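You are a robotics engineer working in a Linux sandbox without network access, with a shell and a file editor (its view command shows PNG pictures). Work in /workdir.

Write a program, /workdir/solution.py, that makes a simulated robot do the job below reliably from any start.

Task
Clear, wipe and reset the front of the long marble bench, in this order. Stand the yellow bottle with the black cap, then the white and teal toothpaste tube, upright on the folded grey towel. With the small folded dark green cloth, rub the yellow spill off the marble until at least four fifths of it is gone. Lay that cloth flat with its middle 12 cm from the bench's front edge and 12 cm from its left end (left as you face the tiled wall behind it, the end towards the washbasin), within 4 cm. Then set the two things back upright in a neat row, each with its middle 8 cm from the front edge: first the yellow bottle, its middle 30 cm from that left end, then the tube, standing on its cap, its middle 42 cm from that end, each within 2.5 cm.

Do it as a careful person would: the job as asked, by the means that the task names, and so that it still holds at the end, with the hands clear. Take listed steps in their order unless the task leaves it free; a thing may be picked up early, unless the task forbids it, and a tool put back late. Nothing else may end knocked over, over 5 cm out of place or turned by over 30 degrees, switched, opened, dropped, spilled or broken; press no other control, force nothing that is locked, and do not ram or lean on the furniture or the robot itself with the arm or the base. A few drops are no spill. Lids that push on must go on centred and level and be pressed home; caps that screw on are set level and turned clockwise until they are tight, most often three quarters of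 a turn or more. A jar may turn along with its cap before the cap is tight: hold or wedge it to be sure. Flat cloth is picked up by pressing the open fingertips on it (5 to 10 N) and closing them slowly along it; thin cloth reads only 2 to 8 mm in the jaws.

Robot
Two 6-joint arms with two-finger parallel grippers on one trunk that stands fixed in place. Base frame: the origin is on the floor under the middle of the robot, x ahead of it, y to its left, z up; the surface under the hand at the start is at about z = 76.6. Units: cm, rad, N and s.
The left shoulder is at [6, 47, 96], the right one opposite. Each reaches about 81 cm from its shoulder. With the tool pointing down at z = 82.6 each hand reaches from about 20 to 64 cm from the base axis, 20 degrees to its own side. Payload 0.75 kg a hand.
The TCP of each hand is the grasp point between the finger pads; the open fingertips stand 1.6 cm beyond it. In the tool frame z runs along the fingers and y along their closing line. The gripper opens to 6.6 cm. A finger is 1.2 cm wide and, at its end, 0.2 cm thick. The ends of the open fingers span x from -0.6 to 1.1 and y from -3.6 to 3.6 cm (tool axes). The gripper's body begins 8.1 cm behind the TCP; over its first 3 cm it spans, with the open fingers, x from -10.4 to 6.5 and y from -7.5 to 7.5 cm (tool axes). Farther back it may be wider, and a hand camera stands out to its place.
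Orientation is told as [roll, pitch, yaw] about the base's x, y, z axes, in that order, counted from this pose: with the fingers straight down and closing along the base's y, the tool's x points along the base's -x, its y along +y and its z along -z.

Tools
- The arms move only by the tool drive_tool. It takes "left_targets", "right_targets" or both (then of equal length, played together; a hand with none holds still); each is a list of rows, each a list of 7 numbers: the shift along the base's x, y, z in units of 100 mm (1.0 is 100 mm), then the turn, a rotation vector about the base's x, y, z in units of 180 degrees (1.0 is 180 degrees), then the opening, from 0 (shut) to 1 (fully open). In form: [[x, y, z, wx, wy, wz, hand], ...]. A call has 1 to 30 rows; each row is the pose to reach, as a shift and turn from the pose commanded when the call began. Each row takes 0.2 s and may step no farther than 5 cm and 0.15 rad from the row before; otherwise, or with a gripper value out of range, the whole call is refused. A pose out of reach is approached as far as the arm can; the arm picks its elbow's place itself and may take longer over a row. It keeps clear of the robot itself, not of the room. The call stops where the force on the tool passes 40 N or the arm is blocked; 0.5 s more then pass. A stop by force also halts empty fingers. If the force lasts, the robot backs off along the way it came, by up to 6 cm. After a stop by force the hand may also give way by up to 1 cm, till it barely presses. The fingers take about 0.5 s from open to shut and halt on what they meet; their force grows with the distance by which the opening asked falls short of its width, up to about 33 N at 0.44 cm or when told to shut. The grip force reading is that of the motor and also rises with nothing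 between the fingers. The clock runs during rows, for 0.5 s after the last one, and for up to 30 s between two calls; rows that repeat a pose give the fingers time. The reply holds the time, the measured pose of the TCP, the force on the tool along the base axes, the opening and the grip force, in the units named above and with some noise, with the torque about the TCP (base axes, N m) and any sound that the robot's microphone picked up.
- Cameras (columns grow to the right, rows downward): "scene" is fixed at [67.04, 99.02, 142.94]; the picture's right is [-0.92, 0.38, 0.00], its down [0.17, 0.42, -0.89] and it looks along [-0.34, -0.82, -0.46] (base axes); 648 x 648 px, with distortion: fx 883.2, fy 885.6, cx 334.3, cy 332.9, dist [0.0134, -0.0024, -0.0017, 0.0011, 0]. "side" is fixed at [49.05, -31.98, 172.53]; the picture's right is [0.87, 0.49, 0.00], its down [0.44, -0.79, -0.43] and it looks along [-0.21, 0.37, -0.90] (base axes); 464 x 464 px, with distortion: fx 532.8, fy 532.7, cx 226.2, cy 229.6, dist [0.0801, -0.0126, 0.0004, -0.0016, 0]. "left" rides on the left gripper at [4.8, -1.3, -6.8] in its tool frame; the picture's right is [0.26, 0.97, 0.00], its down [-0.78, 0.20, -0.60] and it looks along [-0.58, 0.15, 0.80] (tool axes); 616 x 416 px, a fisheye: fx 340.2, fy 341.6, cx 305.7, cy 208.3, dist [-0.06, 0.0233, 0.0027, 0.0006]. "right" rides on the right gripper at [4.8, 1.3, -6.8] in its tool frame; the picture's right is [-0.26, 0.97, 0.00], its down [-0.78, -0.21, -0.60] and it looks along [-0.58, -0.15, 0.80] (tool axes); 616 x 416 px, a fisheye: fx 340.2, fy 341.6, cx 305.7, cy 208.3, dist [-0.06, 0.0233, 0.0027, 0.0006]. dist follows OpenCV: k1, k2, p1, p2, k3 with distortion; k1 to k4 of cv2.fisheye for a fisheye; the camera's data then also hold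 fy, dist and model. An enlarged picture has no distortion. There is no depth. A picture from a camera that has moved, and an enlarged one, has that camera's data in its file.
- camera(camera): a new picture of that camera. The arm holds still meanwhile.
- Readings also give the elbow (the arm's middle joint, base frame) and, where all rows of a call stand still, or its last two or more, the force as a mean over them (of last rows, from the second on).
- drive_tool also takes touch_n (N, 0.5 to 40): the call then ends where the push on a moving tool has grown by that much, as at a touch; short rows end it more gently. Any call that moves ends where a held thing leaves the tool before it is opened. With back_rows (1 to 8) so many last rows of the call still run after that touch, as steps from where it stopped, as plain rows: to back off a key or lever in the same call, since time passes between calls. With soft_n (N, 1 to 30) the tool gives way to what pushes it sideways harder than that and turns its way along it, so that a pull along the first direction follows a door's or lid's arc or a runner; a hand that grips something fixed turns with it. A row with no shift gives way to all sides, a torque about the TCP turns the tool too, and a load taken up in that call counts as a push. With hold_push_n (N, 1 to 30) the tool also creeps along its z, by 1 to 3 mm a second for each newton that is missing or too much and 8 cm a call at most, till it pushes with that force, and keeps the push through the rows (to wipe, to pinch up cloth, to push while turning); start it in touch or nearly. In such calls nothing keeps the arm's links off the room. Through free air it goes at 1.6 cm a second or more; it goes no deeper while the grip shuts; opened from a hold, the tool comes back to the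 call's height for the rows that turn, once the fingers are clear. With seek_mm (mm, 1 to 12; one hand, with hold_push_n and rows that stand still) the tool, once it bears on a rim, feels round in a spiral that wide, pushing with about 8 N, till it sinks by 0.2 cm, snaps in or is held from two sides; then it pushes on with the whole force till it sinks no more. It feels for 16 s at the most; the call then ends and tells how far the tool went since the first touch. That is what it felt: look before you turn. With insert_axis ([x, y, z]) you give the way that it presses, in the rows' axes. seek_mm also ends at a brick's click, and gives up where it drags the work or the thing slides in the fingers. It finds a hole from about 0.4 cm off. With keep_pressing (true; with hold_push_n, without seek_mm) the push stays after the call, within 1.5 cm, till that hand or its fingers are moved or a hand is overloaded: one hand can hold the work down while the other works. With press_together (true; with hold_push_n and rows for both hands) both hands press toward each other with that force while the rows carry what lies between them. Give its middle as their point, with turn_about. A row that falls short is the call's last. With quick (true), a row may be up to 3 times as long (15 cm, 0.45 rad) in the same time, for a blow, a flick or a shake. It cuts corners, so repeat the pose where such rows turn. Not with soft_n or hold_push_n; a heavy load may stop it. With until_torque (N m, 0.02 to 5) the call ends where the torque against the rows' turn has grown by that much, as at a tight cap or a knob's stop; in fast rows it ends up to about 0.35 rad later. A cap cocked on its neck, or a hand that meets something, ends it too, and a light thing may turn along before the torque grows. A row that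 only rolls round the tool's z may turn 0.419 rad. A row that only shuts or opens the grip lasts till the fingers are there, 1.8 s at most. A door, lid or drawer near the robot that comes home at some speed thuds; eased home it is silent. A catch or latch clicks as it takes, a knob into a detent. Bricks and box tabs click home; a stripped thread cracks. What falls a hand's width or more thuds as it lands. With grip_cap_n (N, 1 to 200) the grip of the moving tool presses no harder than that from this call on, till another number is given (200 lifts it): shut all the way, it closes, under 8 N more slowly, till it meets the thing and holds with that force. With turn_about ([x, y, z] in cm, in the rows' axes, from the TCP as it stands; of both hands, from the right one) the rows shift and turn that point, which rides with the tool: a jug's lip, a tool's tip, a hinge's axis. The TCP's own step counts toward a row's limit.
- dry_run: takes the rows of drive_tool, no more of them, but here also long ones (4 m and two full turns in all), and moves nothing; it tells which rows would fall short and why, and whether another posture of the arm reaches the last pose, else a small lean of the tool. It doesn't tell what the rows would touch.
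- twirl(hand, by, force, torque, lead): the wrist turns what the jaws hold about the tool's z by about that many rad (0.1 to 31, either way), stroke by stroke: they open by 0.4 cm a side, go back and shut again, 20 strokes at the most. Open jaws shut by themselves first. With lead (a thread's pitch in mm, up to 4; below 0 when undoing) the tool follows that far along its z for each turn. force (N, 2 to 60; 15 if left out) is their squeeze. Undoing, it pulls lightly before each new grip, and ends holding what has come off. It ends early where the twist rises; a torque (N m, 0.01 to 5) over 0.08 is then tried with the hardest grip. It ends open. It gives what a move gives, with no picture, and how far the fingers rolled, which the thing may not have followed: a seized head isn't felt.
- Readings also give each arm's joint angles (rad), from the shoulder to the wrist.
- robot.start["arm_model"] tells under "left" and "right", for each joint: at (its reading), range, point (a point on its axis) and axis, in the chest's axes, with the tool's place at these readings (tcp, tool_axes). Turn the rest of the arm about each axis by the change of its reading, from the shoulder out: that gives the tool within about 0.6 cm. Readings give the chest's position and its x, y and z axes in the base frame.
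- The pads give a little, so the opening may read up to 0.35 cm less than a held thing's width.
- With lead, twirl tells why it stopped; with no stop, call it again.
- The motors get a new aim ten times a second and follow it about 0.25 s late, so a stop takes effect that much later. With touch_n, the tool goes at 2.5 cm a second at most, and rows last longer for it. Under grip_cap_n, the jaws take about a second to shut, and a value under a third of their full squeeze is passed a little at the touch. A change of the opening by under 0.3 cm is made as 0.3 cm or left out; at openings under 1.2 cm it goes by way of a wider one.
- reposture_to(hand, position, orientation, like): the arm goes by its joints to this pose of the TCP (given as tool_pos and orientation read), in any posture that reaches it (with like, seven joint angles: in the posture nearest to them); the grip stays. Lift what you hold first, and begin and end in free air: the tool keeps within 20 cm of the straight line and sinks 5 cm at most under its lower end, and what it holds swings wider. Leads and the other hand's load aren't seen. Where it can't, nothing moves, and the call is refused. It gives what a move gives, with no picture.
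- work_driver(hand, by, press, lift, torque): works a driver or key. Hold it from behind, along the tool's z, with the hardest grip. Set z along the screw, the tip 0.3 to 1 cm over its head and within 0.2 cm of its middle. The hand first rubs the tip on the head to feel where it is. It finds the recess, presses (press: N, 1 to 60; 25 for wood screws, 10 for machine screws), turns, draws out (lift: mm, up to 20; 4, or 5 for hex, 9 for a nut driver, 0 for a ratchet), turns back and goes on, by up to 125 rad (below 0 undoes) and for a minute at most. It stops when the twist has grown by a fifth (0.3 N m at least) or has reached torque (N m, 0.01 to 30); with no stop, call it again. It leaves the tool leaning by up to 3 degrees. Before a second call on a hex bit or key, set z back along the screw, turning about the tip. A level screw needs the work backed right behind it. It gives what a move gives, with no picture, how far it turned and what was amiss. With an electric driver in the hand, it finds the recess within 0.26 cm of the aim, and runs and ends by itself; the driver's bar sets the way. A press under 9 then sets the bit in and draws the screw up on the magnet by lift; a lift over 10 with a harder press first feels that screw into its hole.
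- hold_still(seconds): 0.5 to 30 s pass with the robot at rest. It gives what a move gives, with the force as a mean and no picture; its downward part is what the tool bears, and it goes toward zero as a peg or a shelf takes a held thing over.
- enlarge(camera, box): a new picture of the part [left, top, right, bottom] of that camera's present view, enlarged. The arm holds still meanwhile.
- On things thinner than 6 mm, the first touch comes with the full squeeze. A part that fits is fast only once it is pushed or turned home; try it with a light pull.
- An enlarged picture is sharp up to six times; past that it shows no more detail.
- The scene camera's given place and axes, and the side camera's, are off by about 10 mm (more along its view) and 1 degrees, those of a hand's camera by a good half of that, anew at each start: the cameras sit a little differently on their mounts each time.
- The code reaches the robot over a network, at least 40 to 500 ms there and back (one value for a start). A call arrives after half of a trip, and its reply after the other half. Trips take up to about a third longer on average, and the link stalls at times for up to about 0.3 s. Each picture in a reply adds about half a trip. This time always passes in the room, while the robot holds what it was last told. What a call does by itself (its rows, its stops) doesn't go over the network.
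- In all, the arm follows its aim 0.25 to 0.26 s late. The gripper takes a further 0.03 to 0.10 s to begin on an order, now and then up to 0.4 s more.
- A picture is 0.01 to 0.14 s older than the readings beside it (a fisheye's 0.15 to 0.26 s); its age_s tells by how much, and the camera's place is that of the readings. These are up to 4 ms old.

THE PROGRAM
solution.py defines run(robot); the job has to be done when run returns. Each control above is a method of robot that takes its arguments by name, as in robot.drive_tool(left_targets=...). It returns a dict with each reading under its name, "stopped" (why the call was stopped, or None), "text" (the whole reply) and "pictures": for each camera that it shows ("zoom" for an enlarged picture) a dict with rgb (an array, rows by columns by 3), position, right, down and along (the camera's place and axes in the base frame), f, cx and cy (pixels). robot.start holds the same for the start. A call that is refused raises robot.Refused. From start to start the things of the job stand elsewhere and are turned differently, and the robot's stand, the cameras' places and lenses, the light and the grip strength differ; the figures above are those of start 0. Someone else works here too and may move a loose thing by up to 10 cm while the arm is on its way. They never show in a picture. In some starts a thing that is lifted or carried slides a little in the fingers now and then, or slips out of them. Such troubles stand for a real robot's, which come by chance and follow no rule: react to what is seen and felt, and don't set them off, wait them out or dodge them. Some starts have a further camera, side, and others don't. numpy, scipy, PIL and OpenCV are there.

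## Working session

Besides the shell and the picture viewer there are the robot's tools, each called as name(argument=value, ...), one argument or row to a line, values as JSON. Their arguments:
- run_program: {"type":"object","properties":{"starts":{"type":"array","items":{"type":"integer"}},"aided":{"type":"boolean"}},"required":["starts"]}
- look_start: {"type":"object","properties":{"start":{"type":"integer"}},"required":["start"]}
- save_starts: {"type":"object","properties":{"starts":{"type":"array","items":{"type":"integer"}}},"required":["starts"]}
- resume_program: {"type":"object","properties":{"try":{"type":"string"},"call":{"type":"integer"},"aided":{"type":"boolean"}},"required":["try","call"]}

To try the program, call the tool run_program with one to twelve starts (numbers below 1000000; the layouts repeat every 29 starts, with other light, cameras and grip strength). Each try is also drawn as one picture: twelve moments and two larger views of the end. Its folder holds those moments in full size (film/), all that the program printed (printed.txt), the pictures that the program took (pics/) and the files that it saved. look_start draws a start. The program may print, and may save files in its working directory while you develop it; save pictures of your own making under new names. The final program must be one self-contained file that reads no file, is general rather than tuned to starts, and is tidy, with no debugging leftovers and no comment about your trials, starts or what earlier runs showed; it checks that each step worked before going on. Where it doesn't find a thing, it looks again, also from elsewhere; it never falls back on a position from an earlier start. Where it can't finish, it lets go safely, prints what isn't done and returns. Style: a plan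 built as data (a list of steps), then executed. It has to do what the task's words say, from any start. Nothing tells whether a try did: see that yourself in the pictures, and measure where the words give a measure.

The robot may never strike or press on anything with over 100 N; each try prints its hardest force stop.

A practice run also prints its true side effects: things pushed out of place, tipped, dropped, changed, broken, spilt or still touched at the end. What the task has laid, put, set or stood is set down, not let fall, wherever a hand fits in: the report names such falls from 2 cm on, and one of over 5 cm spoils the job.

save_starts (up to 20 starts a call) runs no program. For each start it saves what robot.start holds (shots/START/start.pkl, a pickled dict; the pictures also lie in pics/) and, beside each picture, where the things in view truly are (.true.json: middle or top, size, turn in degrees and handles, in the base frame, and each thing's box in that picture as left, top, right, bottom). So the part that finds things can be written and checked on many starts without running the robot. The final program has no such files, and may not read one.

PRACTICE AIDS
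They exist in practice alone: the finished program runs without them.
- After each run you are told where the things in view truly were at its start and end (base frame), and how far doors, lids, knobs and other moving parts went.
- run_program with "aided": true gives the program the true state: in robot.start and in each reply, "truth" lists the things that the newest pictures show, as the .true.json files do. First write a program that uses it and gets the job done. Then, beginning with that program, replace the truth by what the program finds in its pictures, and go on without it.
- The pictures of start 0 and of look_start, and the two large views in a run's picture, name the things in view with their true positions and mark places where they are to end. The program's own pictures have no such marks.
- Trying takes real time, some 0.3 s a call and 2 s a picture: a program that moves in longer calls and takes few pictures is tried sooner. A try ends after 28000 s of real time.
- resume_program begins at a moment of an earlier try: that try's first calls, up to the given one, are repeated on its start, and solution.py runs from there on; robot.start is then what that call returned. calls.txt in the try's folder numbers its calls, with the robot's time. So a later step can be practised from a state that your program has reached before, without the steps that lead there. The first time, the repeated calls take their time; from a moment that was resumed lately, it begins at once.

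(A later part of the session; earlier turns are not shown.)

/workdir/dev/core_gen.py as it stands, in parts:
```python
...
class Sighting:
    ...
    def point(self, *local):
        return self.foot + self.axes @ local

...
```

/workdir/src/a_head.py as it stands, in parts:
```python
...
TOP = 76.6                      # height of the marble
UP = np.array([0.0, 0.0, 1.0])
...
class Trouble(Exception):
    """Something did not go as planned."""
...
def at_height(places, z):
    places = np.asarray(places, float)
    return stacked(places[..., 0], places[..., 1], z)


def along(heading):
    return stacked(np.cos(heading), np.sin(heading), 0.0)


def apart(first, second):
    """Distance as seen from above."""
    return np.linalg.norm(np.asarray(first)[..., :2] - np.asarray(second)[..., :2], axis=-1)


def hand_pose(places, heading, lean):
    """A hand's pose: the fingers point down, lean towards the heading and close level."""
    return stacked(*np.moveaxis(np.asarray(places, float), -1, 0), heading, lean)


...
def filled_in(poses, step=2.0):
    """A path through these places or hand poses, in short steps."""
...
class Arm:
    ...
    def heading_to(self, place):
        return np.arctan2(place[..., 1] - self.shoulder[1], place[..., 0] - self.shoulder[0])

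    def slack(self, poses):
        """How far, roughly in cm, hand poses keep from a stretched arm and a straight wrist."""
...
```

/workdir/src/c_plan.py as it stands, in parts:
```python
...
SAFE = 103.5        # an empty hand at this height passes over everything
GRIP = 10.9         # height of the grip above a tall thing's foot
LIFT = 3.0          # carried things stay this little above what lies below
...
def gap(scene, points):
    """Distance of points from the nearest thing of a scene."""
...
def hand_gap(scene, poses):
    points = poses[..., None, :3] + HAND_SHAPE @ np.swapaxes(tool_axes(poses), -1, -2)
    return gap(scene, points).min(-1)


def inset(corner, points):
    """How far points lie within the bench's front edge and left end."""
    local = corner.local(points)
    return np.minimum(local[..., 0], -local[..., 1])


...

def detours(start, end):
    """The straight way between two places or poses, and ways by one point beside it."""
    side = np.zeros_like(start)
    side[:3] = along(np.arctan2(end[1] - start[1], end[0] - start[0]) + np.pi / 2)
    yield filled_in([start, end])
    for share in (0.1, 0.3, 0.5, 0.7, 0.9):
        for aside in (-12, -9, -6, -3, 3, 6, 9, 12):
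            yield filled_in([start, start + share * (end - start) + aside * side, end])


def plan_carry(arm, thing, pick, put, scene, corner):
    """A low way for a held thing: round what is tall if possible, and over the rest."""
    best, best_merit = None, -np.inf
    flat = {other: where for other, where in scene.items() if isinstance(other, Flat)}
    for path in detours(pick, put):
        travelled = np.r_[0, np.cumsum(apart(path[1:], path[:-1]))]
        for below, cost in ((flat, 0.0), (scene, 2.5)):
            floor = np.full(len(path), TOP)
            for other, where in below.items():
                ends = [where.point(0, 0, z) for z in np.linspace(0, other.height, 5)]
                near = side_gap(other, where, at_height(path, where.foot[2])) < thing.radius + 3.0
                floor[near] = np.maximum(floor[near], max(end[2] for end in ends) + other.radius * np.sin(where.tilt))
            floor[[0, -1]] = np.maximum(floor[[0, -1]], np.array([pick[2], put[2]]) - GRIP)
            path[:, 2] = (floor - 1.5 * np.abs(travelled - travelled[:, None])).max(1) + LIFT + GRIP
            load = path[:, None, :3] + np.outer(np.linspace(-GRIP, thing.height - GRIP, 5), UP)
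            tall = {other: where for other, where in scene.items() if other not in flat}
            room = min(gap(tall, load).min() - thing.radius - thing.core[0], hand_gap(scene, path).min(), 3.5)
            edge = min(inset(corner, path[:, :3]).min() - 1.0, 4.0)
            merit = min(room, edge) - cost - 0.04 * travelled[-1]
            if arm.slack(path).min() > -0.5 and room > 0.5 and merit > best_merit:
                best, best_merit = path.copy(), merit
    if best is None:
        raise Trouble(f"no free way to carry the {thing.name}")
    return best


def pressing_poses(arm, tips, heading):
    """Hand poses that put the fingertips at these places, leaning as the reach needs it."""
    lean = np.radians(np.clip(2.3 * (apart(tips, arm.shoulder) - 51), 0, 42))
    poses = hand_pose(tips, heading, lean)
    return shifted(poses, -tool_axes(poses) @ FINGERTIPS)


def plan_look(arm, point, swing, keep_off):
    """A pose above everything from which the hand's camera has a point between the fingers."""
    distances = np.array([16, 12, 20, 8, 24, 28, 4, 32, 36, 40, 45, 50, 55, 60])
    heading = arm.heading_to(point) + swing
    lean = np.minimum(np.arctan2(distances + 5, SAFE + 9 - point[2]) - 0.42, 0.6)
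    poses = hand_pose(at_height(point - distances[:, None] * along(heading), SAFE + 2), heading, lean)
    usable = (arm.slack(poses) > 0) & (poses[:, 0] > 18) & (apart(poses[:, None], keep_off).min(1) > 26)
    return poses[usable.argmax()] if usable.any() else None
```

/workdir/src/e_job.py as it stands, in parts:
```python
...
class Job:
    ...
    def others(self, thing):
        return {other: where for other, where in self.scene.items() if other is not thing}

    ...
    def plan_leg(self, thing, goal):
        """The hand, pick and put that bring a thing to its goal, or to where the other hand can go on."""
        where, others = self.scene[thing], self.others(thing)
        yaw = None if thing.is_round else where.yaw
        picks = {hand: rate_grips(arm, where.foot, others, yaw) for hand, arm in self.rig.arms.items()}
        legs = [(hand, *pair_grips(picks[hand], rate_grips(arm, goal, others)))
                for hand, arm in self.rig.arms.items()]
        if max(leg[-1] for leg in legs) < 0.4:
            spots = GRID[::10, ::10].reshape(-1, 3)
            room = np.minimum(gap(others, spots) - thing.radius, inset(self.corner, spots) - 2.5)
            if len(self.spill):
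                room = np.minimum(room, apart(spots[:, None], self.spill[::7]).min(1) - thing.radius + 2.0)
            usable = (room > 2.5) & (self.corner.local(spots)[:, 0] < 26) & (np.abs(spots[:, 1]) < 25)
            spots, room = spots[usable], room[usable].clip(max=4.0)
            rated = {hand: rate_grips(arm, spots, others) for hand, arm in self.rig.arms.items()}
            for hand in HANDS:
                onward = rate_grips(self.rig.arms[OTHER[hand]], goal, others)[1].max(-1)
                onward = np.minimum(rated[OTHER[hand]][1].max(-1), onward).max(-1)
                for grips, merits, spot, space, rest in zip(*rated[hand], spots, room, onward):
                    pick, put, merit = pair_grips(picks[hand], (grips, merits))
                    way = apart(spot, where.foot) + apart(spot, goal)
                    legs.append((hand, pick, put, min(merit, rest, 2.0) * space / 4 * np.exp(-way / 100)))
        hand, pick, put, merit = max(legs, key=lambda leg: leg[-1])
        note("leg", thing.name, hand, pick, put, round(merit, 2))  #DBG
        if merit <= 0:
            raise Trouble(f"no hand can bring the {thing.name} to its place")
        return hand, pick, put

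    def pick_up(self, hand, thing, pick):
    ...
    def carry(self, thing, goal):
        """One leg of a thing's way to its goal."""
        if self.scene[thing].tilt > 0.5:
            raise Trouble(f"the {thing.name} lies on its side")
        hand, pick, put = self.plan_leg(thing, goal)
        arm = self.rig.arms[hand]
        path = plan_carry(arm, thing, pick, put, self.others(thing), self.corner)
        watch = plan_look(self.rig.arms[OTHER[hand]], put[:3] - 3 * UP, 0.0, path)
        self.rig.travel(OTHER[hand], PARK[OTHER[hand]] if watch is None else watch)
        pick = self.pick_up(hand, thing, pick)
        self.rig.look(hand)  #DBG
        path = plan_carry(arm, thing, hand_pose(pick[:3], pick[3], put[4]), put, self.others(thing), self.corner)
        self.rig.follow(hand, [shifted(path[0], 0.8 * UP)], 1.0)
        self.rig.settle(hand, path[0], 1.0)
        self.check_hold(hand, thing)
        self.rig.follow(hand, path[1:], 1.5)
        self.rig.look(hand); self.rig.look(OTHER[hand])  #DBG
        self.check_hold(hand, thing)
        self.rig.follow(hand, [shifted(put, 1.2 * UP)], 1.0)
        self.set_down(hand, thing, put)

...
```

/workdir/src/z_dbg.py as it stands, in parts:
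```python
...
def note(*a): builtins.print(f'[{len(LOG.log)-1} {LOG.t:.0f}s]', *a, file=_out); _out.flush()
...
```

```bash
    def __getattr__(s, name):
        f = getattr(s._r, name)
        def g(**k):
            out = f(**k); s.log.append((name, k, out)); s.upd(out)
            odd = [l for l in out.get('text', '').split('\n') if l and not l.startswith(('t:', 'left_', 'right_', 'chest', 'left joints', 'right joints')) and name == 'drive_tool']
            if odd: note('   TEXT', odd)
            return out
        return g
def note(*a): builtins.print(f'[{len(LOG.log)-1} {LOG.t:.0f}s]', *a, file=_out); _out.flush()
def print(*a): note('PRINT', *a); builtins.print(*a)
def told(job, thing, where, tag):
    i, t = LOG.T.get(NAMES[thing.name] if thing else 'front of the bench', (0, None)); s = ''
    if t and thing:
        mid = where.point(0, 0, t['size'][2] / 2); s = f"| truth@{i} err {mid - t['centre']} yaw {t['yaw']} tilt {t['tilt']}"
    elif t: s = f"| err {where.foot[:2] - np.array(t['top'][:2]) - [-13, 67]}"
    note(tag, thing.name if thing else '', where.foot, f'yaw {np.degrees(where.yaw):.0f} tilt {np.degrees(where.tilt):.0f} s {where.score:.2f}', s)
def held(job, hand, thing):
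    i, t = LOG.T.get(NAMES[thing.name], (0, None)); p = job.rig.pose(hand); s = ''
    if t:
        d = np.array(t['centre']) - p[:3]; s = f"| truth@{i} fwd/side/up {np.array([d @ along(p[3]), d @ along(p[3] + np.pi / 2), d[2]])} tilt {t['tilt']} foot {t['foot_top_z'][0]}"
    note('held', thing.name, hand, p, 'w', job.rig.width(hand), s)
_run, _Job = run, Job.__init__
def _init(self, robot):
    global JOB
    JOB = self; _Job(self, robot)
Job.__init__ = _init
def run(robot):
    global LOG
    LOG = Log(robot); t0 = time.time()
    try: _run(LOG)
    except Exception: note(traceback.format_exc()); raise
    finally:
        note('real', time.time() - t0, 'cpu', time.process_time())
        pickle.dump(LOG.log, open('log.pkl', 'wb')); pickle.dump({'errors': {h: a.errors for h, a in JOB.rig.arms.items()}}, open('extra.pkl', 'wb'))
E
mkdir -p old && mv src/e2.py src/e3.py src/e4.py src/x_*.py src/dbg.py old/
cat > build.sh <<'E'
#!/bin/bash
cd /workdir
if [ "$1" = final ]; then cat src/[a-m]_*.py | grep -v '#DBG' > solution.py; else cat src/[a-m]_*.py src/z_dbg.py > solution.py; fi
python -m py_compile solution.py && wc -l solution.py
E
chmod +x build.sh && ./build.sh
cat > dev/t13.py <<'E'
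# offline planning over all layouts with true places
import sys; sys.path.insert(0,'/workdir/dev')
from off import *
import core_gen as C
C.note=lambda *a: print('   ',*a) if V else None
V=len(sys.argv)>1
class R: pass
def mk(s):
    st,T=lib.load(s)[:2]; r=R(); r.start=st; j=Job(r); F=T['front of the bench']['top']
    j.corner=Sighting(np.array([F[0]-13,F[1]+67,TOP]),np.eye(3))
    for th,n in zip(THINGS,('hand wash bottle','toothpaste tube','folded hand towel','folded cleaning cloth')):
        j.scene[th]=Sighting(at_height(T[n]['centre'],TOP),turn(np.radians(T[n]['yaw'])*UP))
    c=j.on_bench(14.3,29.5); j.spill=GRID[np.linalg.norm((GRID-c)[...,:2]/[5.7,4.5],axis=-1)<1]
    return j
def leg(j,th,goal):
    hand,pick,put=j.plan_leg(th,goal); arm=j.rig.arms[hand]; path=plan_carry(arm,th,pick,put,j.others(th),j.corner)
    q=arm.home; bend=9
    for p in filled_in([PARK[hand],stand_off(pick),pick,*path,put,stand_off(put),PARK[hand]],3):
        q=arm.solve(p[:3],tool_axes(p),q); assert q is not None,p; bend=min(bend,q[4])
    w=plan_look(j.rig.arms[OTHER[hand]],put[:3]-3*UP,0,path)
    ask=np.degrees(abs(wrap(pick[3]-j.scene[th].yaw,np.pi)))
    j.scene[th]=Sighting(at_height(put,put[2]-GRIP),turn(put[3]*UP))
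    return f"{th.name[0]}{hand[0]} l{np.degrees(pick[4]):.0f} {'' if th.is_round else 'a%.0f'%ask} to{j.corner.local(put[:3])[:2].round(0).astype(int)} z{path[:,2].max()-GRIP-TOP:.0f} g{hand_gap(j.others(th),path).min():.1f} b{bend:.2f}"+(' NOWATCH' if w is None else '')
if __name__=='__main__':
  for s in ([int(a) for a in sys.argv[1:]] or range(29)):
    try: j=mk(s)
    except KeyError as e: print(s,'no truth',e); continue
    out=[]; t0=time.time()
    try:
        for th in (BOTTLE,TUBE):
            while not j.stands_on_towel(th): out.append(leg(j,th,j.towel_spot(th)))
        j.scene[CLOTH].foot=j.on_bench(12,12); j.spill=j.spill[:0]
        for th,e in ((BOTTLE,30),(TUBE,42)):
            while not j.stands_at(th,j.on_bench(8,e),1): out.append(leg(j,th,j.on_bench(8,e)))
    except Trouble as e: out.append('TROUBLE '+str(e))
    print(s,' | '.join(out),'%.0fs'%(time.time()-t0))
E
grep -n "def load" -A12 dev/lib.py; python dev/t13.py
```

```text
1169 solution.py
3:def load(s):
4-    d=pickle.load(open(f'/workdir/shots/{s}/start.pkl','rb'))
5-    T={}
6-    for f in glob.glob(f'/workdir/shots/{s}/pics/*.true.json')+glob.glob(f'/workdir/shots/{(s+29)%58}/pics/*.true.json')+glob.glob(f'/workdir/shots/{s%29}/pics/*.true.json'):
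7-        for t in json.load(open(f))['things']: T.setdefault(t['name'],t)
8-    return d,T
9-class Cam:
10-    def __init__(s,p):
11-        s.rgb=p.get('rgb'); s.pos=np.array(p['position'],float)
12-        R=np.array([p['right'],p['down'],p['along']],float).T
13-        u,_,vt=np.linalg.svd(R); s.R=u@vt
14-        s.f=p['f']; s.fy=p.get('fy',p['f']); s.cx=p['cx']; s.cy=p['cy']; s.dist=np.array(p.get('dist',[0]*5),float); s.model=p.get('model','radial')
15-    def proj(s,P,pos=None,R=None):
0 bl l25  to[  7 -46] z3 g3.5 b0.41 NOWATCH | br l20  to[  9 -71] z8 g6.0 b0.68 NOWATCH | tr l30 a2 to[  9 -60] z8 g3.8 b0.62 NOWATCH | br l25  to[  8 -30] z8 g0.7 b0.64 NOWATCH | tr l25 a8 to[  8 -42] z8 g7.2 b0.63 NOWATCH 3s
1 bl l25  to[  8 -44] z3 g3.6 b0.48 | br l25  to[  8 -70] z8 g5.6 b0.59 NOWATCH | tr l30 a9 to[ 12 -59] z8 g3.8 b1.09 | br l30  to[  8 -30] z8 g2.8 b0.47 NOWATCH | tr l25 a8 to[  8 -42] z8 g6.9 b0.68 3s
2 bl l25  to[ 11 -21] z3 g12.1 b0.44 | br l40  to[  8 -67] z8 g2.8 b0.62 NOWATCH | tr l40 a19 to[ 16 -60] z8 g3.5 b0.66 NOWATCH | br l20  to[  8 -30] z8 g4.1 b0.67 NOWATCH | tr l25 a15 to[  8 -42] z8 g7.0 b0.54 3s
3 bl l40  to[  5 -57] z8 g2.6 b0.38 NOWATCH | tr l30 a4 to[ 16 -58] z8 g3.6 b0.96 | br l25  to[  8 -30] z8 g4.4 b0.59 NOWATCH | tr l25 a0 to[  8 -42] z8 g7.0 b0.54 1s
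4 bl l20  to[  7 -42] z3 g3.5 b0.54 NOWATCH | br l25  to[ 14 -66] z8 g3.8 b0.60 NOWATCH | tr l30 a5 to[ 13 -55] z8 g3.9 b1.03 | br l25  to[  8 -30] z8 g2.1 b0.60 NOWATCH | tr l25 a0 to[  8 -42] z8 g7.2 b0.63 NOWATCH 2s
5 bl l25  to[  7 -46] z3 g3.5 b0.43 NOWATCH | br l25  to[  7 -63] z8 g5.5 b0.55 NOWATCH | tr l30 a3 to[ 18 -60] z8 g3.7 b0.62 | br l25  to[  8 -30] z8 g4.1 b0.59 NOWATCH | tr l25 a15 to[  8 -42] z8 g7.2 b0.63 NOWATCH 2s
6 br l35  to[ 11 -67] z8 g3.5 b0.52 NOWATCH | tr l25 a1 to[ 14 -57] z8 g3.8 b0.95 | br l20  to[  8 -30] z8 g2.9 b0.71 NOWATCH | tr l25 a8 to[  8 -42] z8 g6.9 b0.48 1s
7 bl l35  to[  8 -47] z3 g3.1 b0.38 NOWATCH | br l25  to[  5 -64] z8 g8.1 b0.52 | tr l30 a6 to[ 16 -61] z8 g3.7 b0.70 | br l25  to[  8 -30] z8 g4.0 b0.59 NOWATCH | tr l25 a15 to[  8 -42] z8 g6.8 b0.59 3s
8 br l40  to[ 12 -77] z8 g1.9 b0.54 NOWATCH | tr l25 a1 to[ 10 -67] z8 g4.0 b0.84 NOWATCH | br l20  to[  8 -30] z8 g0.6 b0.71 NOWATCH | tr l25 a0 to[  8 -42] z8 g7.0 b0.54 1s
9 bl l25  to[  8 -21] z3 g11.5 b0.46 | br l40  to[ 16 -66] z8 g2.9 b0.54 NOWATCH | tr l25 a6 to[  6 -60] z8 g4.4 b0.61 | br l25  to[  8 -30] z8 g3.6 b0.84 NOWATCH | tr l25 a0 to[  8 -42] z8 g6.8 b0.59 3s
10 br l35  to[ 12 -68] z8 g3.4 b0.74 NOWATCH | tr l30 a0 to[ 14 -57] z8 g3.9 b0.91 | br l20  to[  8 -30] z8 g2.2 b0.70 NOWATCH | tr l25 a0 to[  8 -42] z8 g6.9 b0.48 1s
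11 bl l35  to[  9 -47] z3 g2.7 b0.36 NOWATCH | br l25  to[ 13 -73] z8 g7.6 b0.49 NOWATCH | tr l30 a3 to[ 14 -62] z8 g3.9 b0.98 NOWATCH | br l25  to[  8 -30] z8 g2.9 b0.60 NOWATCH | tr l25 a0 to[  8 -42] z8 g7.0 b0.54 3s
12 bl l40  to[ 13 -52] z20 g4.4 b0.59 NOWATCH | br l25  to[ 18 -69] z8 g7.7 b0.52 | tr l25 a2 to[  8 -67] z8 g4.1 b0.59 NOWATCH | br l25  to[  8 -30] z8 g3.7 b0.85 NOWATCH | tr l25 a0 to[  8 -42] z8 g7.2 b0.59 NOWATCH 3s
13 bl l25  to[ 11 -21] z3 g11.4 b0.44 | br l40  to[ 14 -70] z8 g2.3 b0.62 NOWATCH | tr l25 a2 to[  8 -61] z8 g3.8 b0.72 NOWATCH | br l25  to[  8 -30] z8 g1.6 b0.67 NOWATCH | tr l25 a0 to[  8 -42] z8 g7.0 b0.54 3s
14 bl l30  to[ 10 -45] z3 g2.9 b0.44 NOWATCH | br l25  to[  8 -62] z8 g5.5 b0.57 | tr l30 a4 to[ 19 -62] z8 g3.5 b0.88 | br l25  to[  8 -30] z8 g5.8 b0.60 NOWATCH | tr l25 a8 to[  8 -42] z8 g6.8 b0.59 3s
15 bl l35  to[  9 -48] z3 g2.6 b0.30 NOWATCH | br l20  to[  9 -75] z8 g6.7 b0.67 NOWATCH | tr l30 a2 to[ 14 -65] z8 g3.9 b0.78 NOWATCH | br l25  to[  8 -30] z8 g3.0 b0.68 NOWATCH | tr l25 a15 to[  8 -42] z8 g7.2 b0.63 NOWATCH 3s
16 br l40  to[ 13 -72] z8 g2.3 b0.52 NOWATCH | tr l30 a1 to[  8 -62] z8 g3.8 b0.53 NOWATCH | br l25  to[  8 -30] z8 g1.2 b0.63 NOWATCH | tr l25 a0 to[  8 -42] z8 g7.0 b0.54 1s
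17 bl l20  to[  6 -44] z3 g3.5 b0.58 | br l25  to[ 13 -69] z8 g3.8 b0.62 NOWATCH | tr l30 a1 to[ 14 -58] z8 g3.9 b0.71 | br l30  to[  8 -30] z8 g2.5 b0.49 NOWATCH | tr l25 a0 to[  8 -42] z8 g6.9 b0.68 2s
18 bl l25  to[  6 -44] z3 g3.6 b0.48 | br l25  to[ 12 -67] z8 g6.3 b0.61 | tr l35 a9 to[ 16 -57] z8 g3.6 b1.01 | br l30  to[  8 -30] z8 g4.9 b0.49 NOWATCH | tr l25 a8 to[  8 -42] z8 g6.9 b0.68 2s
19 bl l40  to[  8 -47] z3 g3.0 b0.73 NOWATCH | br l25  to[ 18 -72] z8 g7.1 b0.52 | tr l25 a4 to[ 17 -61] z8 g3.9 b0.76 | br l25  to[  8 -30] z8 g4.2 b0.61 NOWATCH | tr l25 a0 to[  8 -42] z8 g6.8 b0.59 3s
20 bl l20  to[  9 -44] z3 g3.4 b0.56 NOWATCH | br l25  to[ 10 -60] z8 g4.3 b0.60 NOWATCH | tr l25 a1 to[ 21 -57] z8 g3.8 b0.93 | br l25  to[  8 -30] z8 g4.9 b0.61 NOWATCH | tr l25 a15 to[  8 -42] z8 g7.2 b0.62 NOWATCH 2s
21 bl l35  to[  9 -47] z3 g3.7 b0.35 NOWATCH | br l20  to[  9 -74] z8 g7.4 b0.62 NOWATCH | tr l30 a13 to[ 14 -65] z8 g3.8 b1.07 NOWATCH | br l20  to[  8 -30] z8 g3.0 b0.73 NOWATCH | tr l25 a8 to[  8 -42] z8 g7.0 b0.54 4s
22 no truth 'front of the bench'
23 bl l35  to[  7 -47] z3 g2.9 b0.33 NOWATCH | br l25  to[ 16 -72] z8 g6.2 b0.47 | tr l25 a2 to[ 11 -62] z8 g4.0 b0.64 NOWATCH | br l25  to[  8 -30] z8 g0.9 b0.67 NOWATCH | tr l25 a0 to[  8 -42] z8 g7.0 b0.54 3s
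24 bl l25  to[ 11 -21] z3 g10.9 b0.44 | br l40  to[ 19 -68] z8 g2.6 b0.69 NOWATCH | tr l25 a3 to[  8 -66] z8 g5.0 b0.63 NOWATCH | br l25  to[  8 -30] z8 g3.4 b0.77 NOWATCH | tr l25 a0 to[  8 -42] z8 g7.0 b0.54 3s
25 bl l25  to[  9 -50] z3 g3.9 b0.40 NOWATCH | br l25  to[  7 -67] z8 g9.1 b0.51 NOWATCH | tr l30 a1 to[ 17 -64] z8 g3.7 b1.06 | br l25  to[  8 -30] z8 g4.4 b0.60 NOWATCH | tr l25 a15 to[  8 -42] z8 g7.2 b0.63 NOWATCH 2s
26 bl l25  to[  6 -36] z3 g3.7 b0.47 | br l30  to[  9 -68] z8 g3.5 b0.48 NOWATCH | tr l30 a1 to[ 14 -58] z8 g3.7 b0.68 | br l30  to[  8 -30] z8 g2.0 b0.48 NOWATCH | tr l25 a15 to[  8 -42] z8 g6.9 b0.68 2s
27 bl l25  to[  8 -21] z3 g12.3 b0.46 | br l40  to[ 17 -69] z8 g3.4 b0.47 NOWATCH | tr l30 a2 to[ 14 -58] z8 g3.8 b0.60 | br l25  to[  8 -30] z8 g2.5 b0.63 NOWATCH | tr l25 a0 to[  8 -42] z8 g6.8 b0.59 2s
28 bl l25  to[ 11 -21] z3 g12.2 b0.44 | br l40  to[ 13 -77] z8 g1.8 b0.63 NOWATCH | tr l25 a1 to[ 15 -66] z8 g3.8 b0.90 | br l20  to[  8 -30] z8 g3.1 b0.68 NOWATCH | tr l25 a0 to[  8 -42] z8 g7.0 b0.54 3s
```

```bash
cd /workdir && python - <<'E'
s=open('src/c_plan.py').read()
old=s[s.index('def detours'):s.index('def pressing_poses')]
new='''def detours(start, end):
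    """The straight way between two places, and ways by one point beside it."""
    side = along(np.arctan2(end[1] - start[1], end[0] - start[0]) + np.pi / 2)
    yield filled_in([start, end], 1.5)
    for share in (0.0, 0.15, 0.3, 0.5, 0.7, 0.85, 1.0):
        for aside in (-16, -12, -9, -6, -3, 3, 6, 9, 12, 16):
            yield filled_in([start, start + share * (end - start) + aside * side, end], 1.5)


def floor_below(scene, places, margin):
    """Height of the highest thing within a margin of each place."""
    floor = np.full(len(places), TOP)
    for thing, where in scene.items():
        top = max(where.foot[2], where.point(0, 0, thing.height)[2]) + thing.radius * np.sin(where.tilt)
        near = gap({thing: where}, at_height(places, where.point(0, 0, thing.height / 2)[2])) < margin
        floor[near] = np.maximum(floor[near], top)
    return floor


def plan_carry(arm, thing, pick, put, scene, corner):
    """A low way for a held thing, round what is tall if possible, and its merit."""
    best, best_merit = None, -np.inf
    tall = {other: where for other, where in scene.items() if isinstance(other, Tall) and where.tilt < 0.5}
    low = {other: where for other, where in scene.items() if other not in tall}
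    for places in detours(pick[:3], put[:3]):
        travelled = np.r_[0, np.cumsum(apart(places[1:], places[:-1]))] + 1e-3
        for below, cost in ((low, 0.0), (scene, 2.5)):
            floor = floor_below(below, places, thing.radius + 3.0)
            floor[[0, -1]] = np.maximum(floor[[0, -1]], np.array([pick[2], put[2]]) - GRIP)
            feet = at_height(places, (floor - 1.5 * np.abs(travelled - travelled[:, None])).max(1) + LIFT)
            load = feet[:, None] + np.outer(np.linspace(0, thing.height, 5), UP)
            room = min(gap(tall, load).min() - thing.radius - thing.core[0], 3.5)
            edge = inset(corner, feet).min() - 1.0
            cost += 0.04 * travelled[-1]
            if room < 0.5 or min(room, edge) - cost <= best_merit:
                continue
            for early, late in ((0.0, 1.0), (0.5, 1.0), (0.0, 0.5)):
                heading = np.interp(travelled / travelled[-1], (early, late), (pick[3], put[3]))
                path = hand_pose(feet + GRIP * UP, heading, put[4])
                least = min(room, hand_gap(scene, path).min())
                if arm.slack(path).min() > -0.5 and least > 0.5 and min(least, edge) - cost > best_merit:
                    best, best_merit = path, min(least, edge) - cost
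    return best, best_merit


'''
s=s.replace(old,new)
old=s[s.index('def plan_look'):]
new='''def plan_look(arm, point, swing, keep_off):
    """A pose above everything from which the hand's camera has a point between the fingers."""
    distances, swings = (grid.ravel() for grid in np.meshgrid(np.arange(4, 64, 4), np.arange(-0.9, 1, 0.15)))
    heading = arm.heading_to(point) + swings
    lean = np.minimum(np.arctan2(distances + 5, SAFE + 9 - point[2]) - 0.42, 0.6)
    poses = hand_pose(at_height(point - distances[:, None] * along(heading), SAFE + 2), heading, lean)
    usable = (arm.slack(poses) > 0) & (poses[:, 0] > 18) & (apart(poses[:, None], keep_off).min(1) > 26)
    cost = np.abs(distances - 16) + 25 * np.abs(swings - swing)
    return poses[usable][cost[usable].argmin()] if usable.any() else None
'''
s=s.replace(old,new)
open('src/c_plan.py','w').write(s)

s=open('src/e_job.py').read()
s=s.replace('''        hand, pick, put, merit = max(legs, key=lambda leg: leg[-1])
        note("leg", thing.name, hand, pick, put, round(merit, 2))  #DBG
        if merit <= 0:
            raise Trouble(f"no hand can bring the {thing.name} to its place")
        return hand, pick, put
''','''        legs = [(hand, pick, put, *plan_carry(self.rig.arms[hand], thing, pick, put, others, self.corner), merit)
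                for hand, pick, put, merit in sorted(legs, key=lambda leg: -leg[-1])[:12] if merit > 0]
        legs = [leg for leg in legs if leg[3] is not None]
        if not legs:
            raise Trouble(f"no hand can bring the {thing.name} to its place")
        leg = max(legs, key=lambda leg: leg[4] + 3 * np.log(leg[5]))
        note("leg", thing.name, leg[0], leg[1], leg[2], np.array(leg[4:]))  #DBG
        return leg[:4]
''')
s=s.replace('''        if max(leg[-1] for leg in legs) < 0.4:
''','''        if max(leg[-1] for leg in legs) < 0.6:
''')
s=s.replace('''        hand, pick, put = self.plan_leg(thing, goal)
        arm = self.rig.arms[hand]
        path = plan_carry(arm, thing, pick, put, self.others(thing), self.corner)
''','''        hand, pick, put, path = self.plan_leg(thing, goal)
''')
s=s.replace('''        path = plan_carry(arm, thing, hand_pose(pick[:3], pick[3], put[4]), put, self.others(thing), self.corner)
''','''        path[0, :2] = pick[:2]
''')
open('src/e_job.py','w').write(s)
s=open('dev/t13.py').read()
s=s.replace("hand,pick,put=j.plan_leg(th,goal); arm=j.rig.arms[hand]; path=plan_carry(arm,th,pick,put,j.others(th),j.corner)","hand,pick,put,path=j.plan_leg(th,goal); arm=j.rig.arms[hand]")
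s=s.replace("(' NOWATCH' if w is None else '')","(' NOWATCH' if w is None else ' w%.0f'%apart(w,put))")
open('dev/t13.py','w').write(s)
E
./build.sh; python dev/t13.py | sed 's/to\[ */[/g'
```

```text
1180 solution.py
0 bl l25  [7 -24] z3 g11.5 b0.40 w28 | br l40  [9 -71] z8 g3.6 b0.54 NOWATCH | tr l30 a2 [9 -60] z8 g3.8 b0.62 w44 | br l25  [8 -30] z8 g1.3 b0.64 w28 | tr l25 a8 [8 -42] z8 g7.2 b0.63 w28 3s
1 bl l25  [6 -26] z3 g10.3 b0.44 w28 | br l40  [8 -70] z8 g3.5 b0.62 NOWATCH | tr l30 a9 [12 -59] z8 g3.8 b1.09 w40 | br l30  [8 -30] z8 g2.6 b0.47 w28 | tr l25 a8 [8 -42] z8 g6.9 b0.68 w28 2s
2 bl l25  [11 -21] z3 g12.1 b0.44 w28 | br l40  [8 -67] z8 g3.5 b0.68 NOWATCH | tr l40 a19 [16 -60] z8 g3.5 b0.66 w48 | br l20  [8 -30] z8 g4.1 b0.69 w28 | tr l25 a15 [8 -42] z8 g7.0 b0.54 w28 3s
3 bl l40  [5 -57] z8 g2.7 b0.38 w28 | tr l30 a4 [16 -58] z8 g3.6 b0.96 w44 | br l25  [8 -30] z8 g4.3 b0.59 w28 | tr l25 a0 [8 -42] z8 g7.0 b0.54 w28 1s
4 bl l25  [7 -24] z3 g11.0 b0.40 w28 | br l40  [14 -66] z8 g3.4 b0.63 NOWATCH | tr l30 a5 [13 -55] z8 g3.9 b1.03 w40 | br l25  [8 -30] z8 g2.8 b0.60 w28 | tr l25 a0 [8 -42] z8 g7.2 b0.63 w28 2s
5 bl l25  [7 -24] z3 g11.6 b0.40 w28 | br l40  [7 -63] z8 g3.7 b0.46 w60 | tr l30 a3 [18 -60] z8 g3.7 b0.62 w44 | br l25  [8 -30] z8 g4.1 b0.59 w28 | tr l25 a15 [8 -42] z8 g7.2 b0.63 w28 2s
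6 br l35  [11 -67] z8 g2.1 b0.69 NOWATCH | tr l25 a1 [14 -57] z8 g3.8 b0.95 w44 | br l20  [8 -30] z8 g4.1 b0.71 w28 | tr l25 a8 [8 -42] z8 g6.9 b0.48 w28 0s
7 bl l25  [8 -21] z3 g11.8 b0.46 w28 | br l40  [5 -64] z8 g4.0 b0.48 NOWATCH | tr l30 a6 [16 -61] z8 g3.7 b0.62 w48 | br l25  [8 -30] z8 g4.0 b0.59 w28 | tr l25 a15 [8 -42] z8 g6.8 b0.59 w28 3s
8 bl l25  [11 -21] z3 g11.0 b0.44 w28 | br l40  [12 -77] z8 g2.6 b0.68 NOWATCH | tr l25 a1 [10 -67] z8 g4.0 b0.85 w52 | br l20  [8 -30] z8 g1.7 b0.73 w28 | tr l25 a0 [8 -42] z8 g7.0 b0.54 w28 4s
9 bl l25  [8 -21] z3 g11.5 b0.46 w28 | br l40  [16 -66] z8 g3.0 b0.56 NOWATCH | tr l25 a6 [6 -60] z8 g4.3 b0.61 w40 | br l25  [8 -30] z8 g3.7 b0.84 w28 | tr l25 a0 [8 -42] z8 g6.8 b0.59 w28 3s
10 br l35  [12 -68] z8 g3.4 b0.74 NOWATCH | tr l30 a0 [14 -57] z8 g3.9 b0.91 w44 | br l20  [8 -30] z8 g3.1 b0.71 w28 | tr l25 a0 [8 -42] z8 g6.9 b0.48 w28 0s
11 bl l25  [11 -21] z3 g11.3 b0.44 w28 | br l40  [13 -73] z8 g3.3 b0.68 NOWATCH | tr l30 a3 [14 -62] z8 g3.9 b0.99 w48 | br l25  [8 -30] z8 g2.6 b0.60 w28 | tr l25 a0 [8 -42] z8 g7.0 b0.54 w28 3s
12 bl l25  [7 -36] z3 g3.9 b0.45 w28 | br l25  [18 -69] z8 g3.5 b0.62 w52 | tr l25 a2 [8 -67] z8 g4.1 b0.59 w52 | br l25  [8 -30] z8 g3.7 b0.84 w28 | tr l25 a0 [8 -42] z8 g7.2 b0.59 w28 4s
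13 bl l25  [11 -21] z3 g11.4 b0.44 w28 | br l40  [14 -70] z8 g2.8 b0.68 NOWATCH | tr l25 a2 [8 -61] z8 g3.8 b0.72 w48 | br l25  [8 -30] z8 g3.0 b0.67 w28 | tr l25 a0 [8 -42] z8 g7.0 b0.54 w28 3s
14 bl l25  [8 -21] z3 g11.8 b0.46 w28 | br l40  [8 -62] z8 g3.7 b0.62 NOWATCH | tr l30 a4 [19 -62] z8 g3.5 b0.88 w32 | br l25  [8 -30] z8 g5.8 b0.60 w28 | tr l25 a8 [8 -42] z8 g6.8 b0.59 w28 3s
15 bl l25  [7 -24] z3 g11.1 b0.40 w28 | br l40  [9 -75] z8 g2.8 b0.69 NOWATCH | tr l30 a2 [14 -65] z8 g3.9 b0.78 w52 | br l25  [8 -30] z8 g4.1 b0.74 w28 | tr l25 a15 [8 -42] z8 g7.2 b0.63 w28 3s
16 br l40  [13 -72] z8 g2.6 b0.68 NOWATCH | tr l30 a1 [8 -62] z8 g3.8 b0.52 w48 | br l25  [8 -30] z8 g3.4 b0.63 w28 | tr l25 a0 [8 -42] z8 g7.0 b0.54 w28 1s
17 bl l25  [6 -26] z3 g11.8 b0.44 w28 | br l40  [13 -69] z8 g3.3 b0.62 NOWATCH | tr l30 a1 [14 -58] z8 g3.9 b0.71 w40 | br l30  [8 -30] z8 g2.7 b0.49 w28 | tr l25 a0 [8 -42] z8 g6.9 b0.68 w28 2s
18 bl l25  [6 -26] z3 g10.3 b0.44 w28 | br l40  [12 -67] z8 g3.7 b0.54 NOWATCH | tr l35 a9 [16 -57] z8 g3.6 b1.01 w40 | br l30  [8 -30] z8 g4.9 b0.49 w28 | tr l25 a8 [8 -42] z8 g6.9 b0.68 w28 2s
19 bl l25  [8 -21] z3 g11.1 b0.46 w28 | br l40  [18 -72] z8 g2.6 b0.64 NOWATCH | tr l25 a4 [17 -61] z8 g3.9 b0.78 w44 | br l25  [8 -30] z8 g3.6 b0.63 w28 | tr l25 a0 [8 -42] z8 g6.8 b0.59 w28 3s
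20 bl l25  [7 -24] z3 g10.9 b0.40 w28 | br l40  [10 -60] z8 g3.7 b0.48 w56 | tr l25 a1 [21 -57] z8 g3.8 b0.93 w48 | br l25  [8 -30] z8 g4.9 b0.61 w28 | tr l25 a15 [8 -42] z8 g7.2 b0.62 w28 2s
21 bl l25  [11 -21] z3 g11.8 b0.44 w28 | br l40  [9 -74] z8 g4.0 b0.68 NOWATCH | tr l30 a13 [14 -65] z8 g3.8 b1.07 w48 | br l20  [8 -30] z8 g4.0 b0.78 w28 | tr l25 a8 [8 -42] z8 g7.0 b0.54 w28 3s
22 no truth 'front of the bench'
23 bl l25  [11 -21] z3 g11.8 b0.44 w28 | br l40  [16 -72] z8 g4.2 b0.64 NOWATCH | tr l25 a2 [11 -62] z8 g4.0 b0.64 w44 | br l25  [8 -30] z8 g3.0 b0.67 w28 | tr l25 a0 [8 -42] z8 g7.0 b0.54 w28 4s
24 bl l25  [11 -21] z3 g10.9 b0.44 w28 | br l40  [19 -68] z8 g2.6 b0.69 NOWATCH | tr l25 a3 [8 -66] z8 g5.0 b0.64 w52 | br l25  [8 -30] z8 g3.5 b0.77 w28 | tr l25 a0 [8 -42] z8 g7.0 b0.54 w28 3s
25 bl l25  [7 -24] z3 g11.9 b0.40 w28 | br l40  [7 -67] z8 g4.3 b0.53 NOWATCH | tr l30 a1 [17 -64] z8 g3.7 b1.06 w48 | br l25  [8 -30] z8 g4.4 b0.60 w28 | tr l25 a15 [8 -42] z8 g7.2 b0.63 w28 3s
26 bl l25  [6 -26] z3 g10.3 b0.44 w28 | br l40  [9 -68] z8 g3.4 b0.68 NOWATCH | tr l30 a1 [14 -58] z8 g3.7 b0.71 w44 | br l30  [8 -30] z8 g2.5 b0.48 w28 | tr l25 a15 [8 -42] z8 g6.9 b0.68 w28 3s
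27 bl l25  [8 -21] z3 g12.3 b0.46 w28 | br l40  [17 -69] z8 g3.4 b0.48 NOWATCH | tr l30 a2 [14 -58] z8 g3.8 b0.60 w40 | br l25  [8 -30] z8 g2.8 b0.63 w28 | tr l25 a0 [8 -42] z8 g6.8 b0.59 w28 4s
28 bl l25  [11 -21] z3 g12.2 b0.44 w28 | br l40  [13 -77] z8 g2.0 b0.68 NOWATCH | tr l25 a1 [15 -66] z8 g3.8 b0.90 w52 | br l20  [8 -30] z8 g4.2 b0.71 w28 | tr l25 a0 [8 -42] z8 g7.0 b0.54 w28 5s
```

run_program(
  starts=[1,2],
  aided=true,
)

```text
start 1: the program ran to its end; ended at 275 s after 128 calls; force stops 0; side effects: folded cloth was laid on the spill, not wiped over it; picture: runs/010_start1/film.png
truly, at the start (base frame, cm): hand wash bottle middle [43.0, 22.0, 85.0], turned 0.0 degrees; folded hand towel middle [37.9, -22.5, 79.3], turned -108.0 degrees; toothpaste tube middle [43.0, 4.0, 84.8], turned 0.0 degrees; folded cleaning cloth middle [56.0, 4.0, 77.6], turned 0.0 degrees; front of the bench top [41.0, -25.0, 76.6], turned 0.0 degrees; bottle cap middle [43.0, 22.0, 93.0], turned 0.0 degrees; bar of soap middle [63.0, 33.0, 79.0], turned -90.0 degrees; soap dish middle [63.0, 33.0, 77.8], turned -90.0 degrees; top left drawer middle [50.1, 18.4, 62.8], slid to 0.0 (shut 0.0, open 42.0)
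truly, at the end (base frame, cm): hand wash bottle middle [36.2, -27.5, 90.5], turned -79.0 degrees; folded hand towel middle [37.9, -22.5, 79.3], turned -108.0 degrees; toothpaste tube middle [43.0, 4.0, 84.8], turned 0.0 degrees; folded cleaning cloth middle [56.0, 4.0, 77.6], turned 0.0 degrees; front of the bench top [41.0, -25.0, 76.6], turned 0.0 degrees; bottle cap middle [36.2, -27.5, 98.5], turned -79.0 degrees; lid middle [65.0, -19.0, 81.4], turned -90.0 degrees; lid of the wax tin middle [69.0, 5.0, 77.0], turned 0.0 degrees; face cream jar middle [65.0, -19.0, 79.1], turned -90.0 degrees
truly, parts that move: top left drawer slides from 0 (shut) to 420 (open) mm: 0 at the start, 0 to 0 on the way, 0 at the end; top centre drawer slides from 0 (shut) to 420 (open) mm: 0 at the start, 0 to 0 on the way, 0 at the end
stand the tube on the towel: the tube is not where it was
stand the tube on the towel: the tube is not where it was
stand the tube on the towel: the tube is not where it was
Not done: stand the tube on the towel; rub the spill off; lay the cloth at the left end; set the bottle back; set the tube back; take the hands away

start 2: the program ran to its end; ended at 322 s after 158 calls; force stops 1, the hardest at 40 N; side effects: folded cloth was laid on the spill, not wiped over it; picture: runs/010_start2/film.png
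truly, at the start (base frame, cm): hand wash bottle middle [37.4, 18.1, 85.0], turned -112.0 degrees; folded hand towel middle [35.2, -26.8, 79.3], turned -138.0 degrees; toothpaste tube middle [36.1, -2.7, 84.8], turned -143.0 degrees; folded cleaning cloth middle [50.3, -2.7, 77.6], turned 180.0 degrees; front of the bench top [36.0, -30.0, 76.6], turned 0.0 degrees; bottle cap middle [37.4, 18.1, 93.0], turned -112.0 degrees; bar of soap middle [58.0, 28.0, 79.0], turned -90.0 degrees; soap dish middle [58.0, 28.0, 77.8], turned -90.0 degrees
truly, at the end (base frame, cm): hand wash bottle middle [30.3, -30.0, 90.5], turned -176.0 degrees; folded hand towel middle [35.2, -26.8, 79.3], turned -138.0 degrees; toothpaste tube middle [36.1, -2.7, 84.8], turned -143.0 degrees; folded cleaning cloth middle [50.3, -2.7, 77.6], turned 180.0 degrees; front of the bench top [36.0, -30.0, 76.6], turned 0.0 degrees; bottle cap middle [30.3, -30.0, 98.5], turned -176.0 degrees; lid middle [60.0, -24.0, 81.4], turned -90.0 degrees; face cream jar middle [60.0, -24.0, 79.1], turned -90.0 degrees
truly, parts that move: top centre drawer slides from 0 (shut) to 420 (open) mm: 0 at the start, 0 to 0 on the way, 0 at the end; top left drawer slides from 0 (shut) to 420 (open) mm: 0 at the start, 0 to 0 on the way, 0 at the end; soap pump slides from 0 (shut) to 13 (open) mm: -0 at the start, -0 to -0 on the way, -0 at the end
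stand the bottle on the towel: the right hand was stopped: stopped in row 3 (right hand): the force on the tool passed its limit at 40 N (the readings are from after the stop); the commanded pose is now the measured one
stand the tube on the towel: the tube is not where it was
stand the tube on the towel: the tube is not where it was
stand the tube on the towel: the tube is not where it was
Not done: stand the tube on the towel; rub the spill off; lay the cloth at the left end; set the bottle back; set the tube back; take the hands away
```

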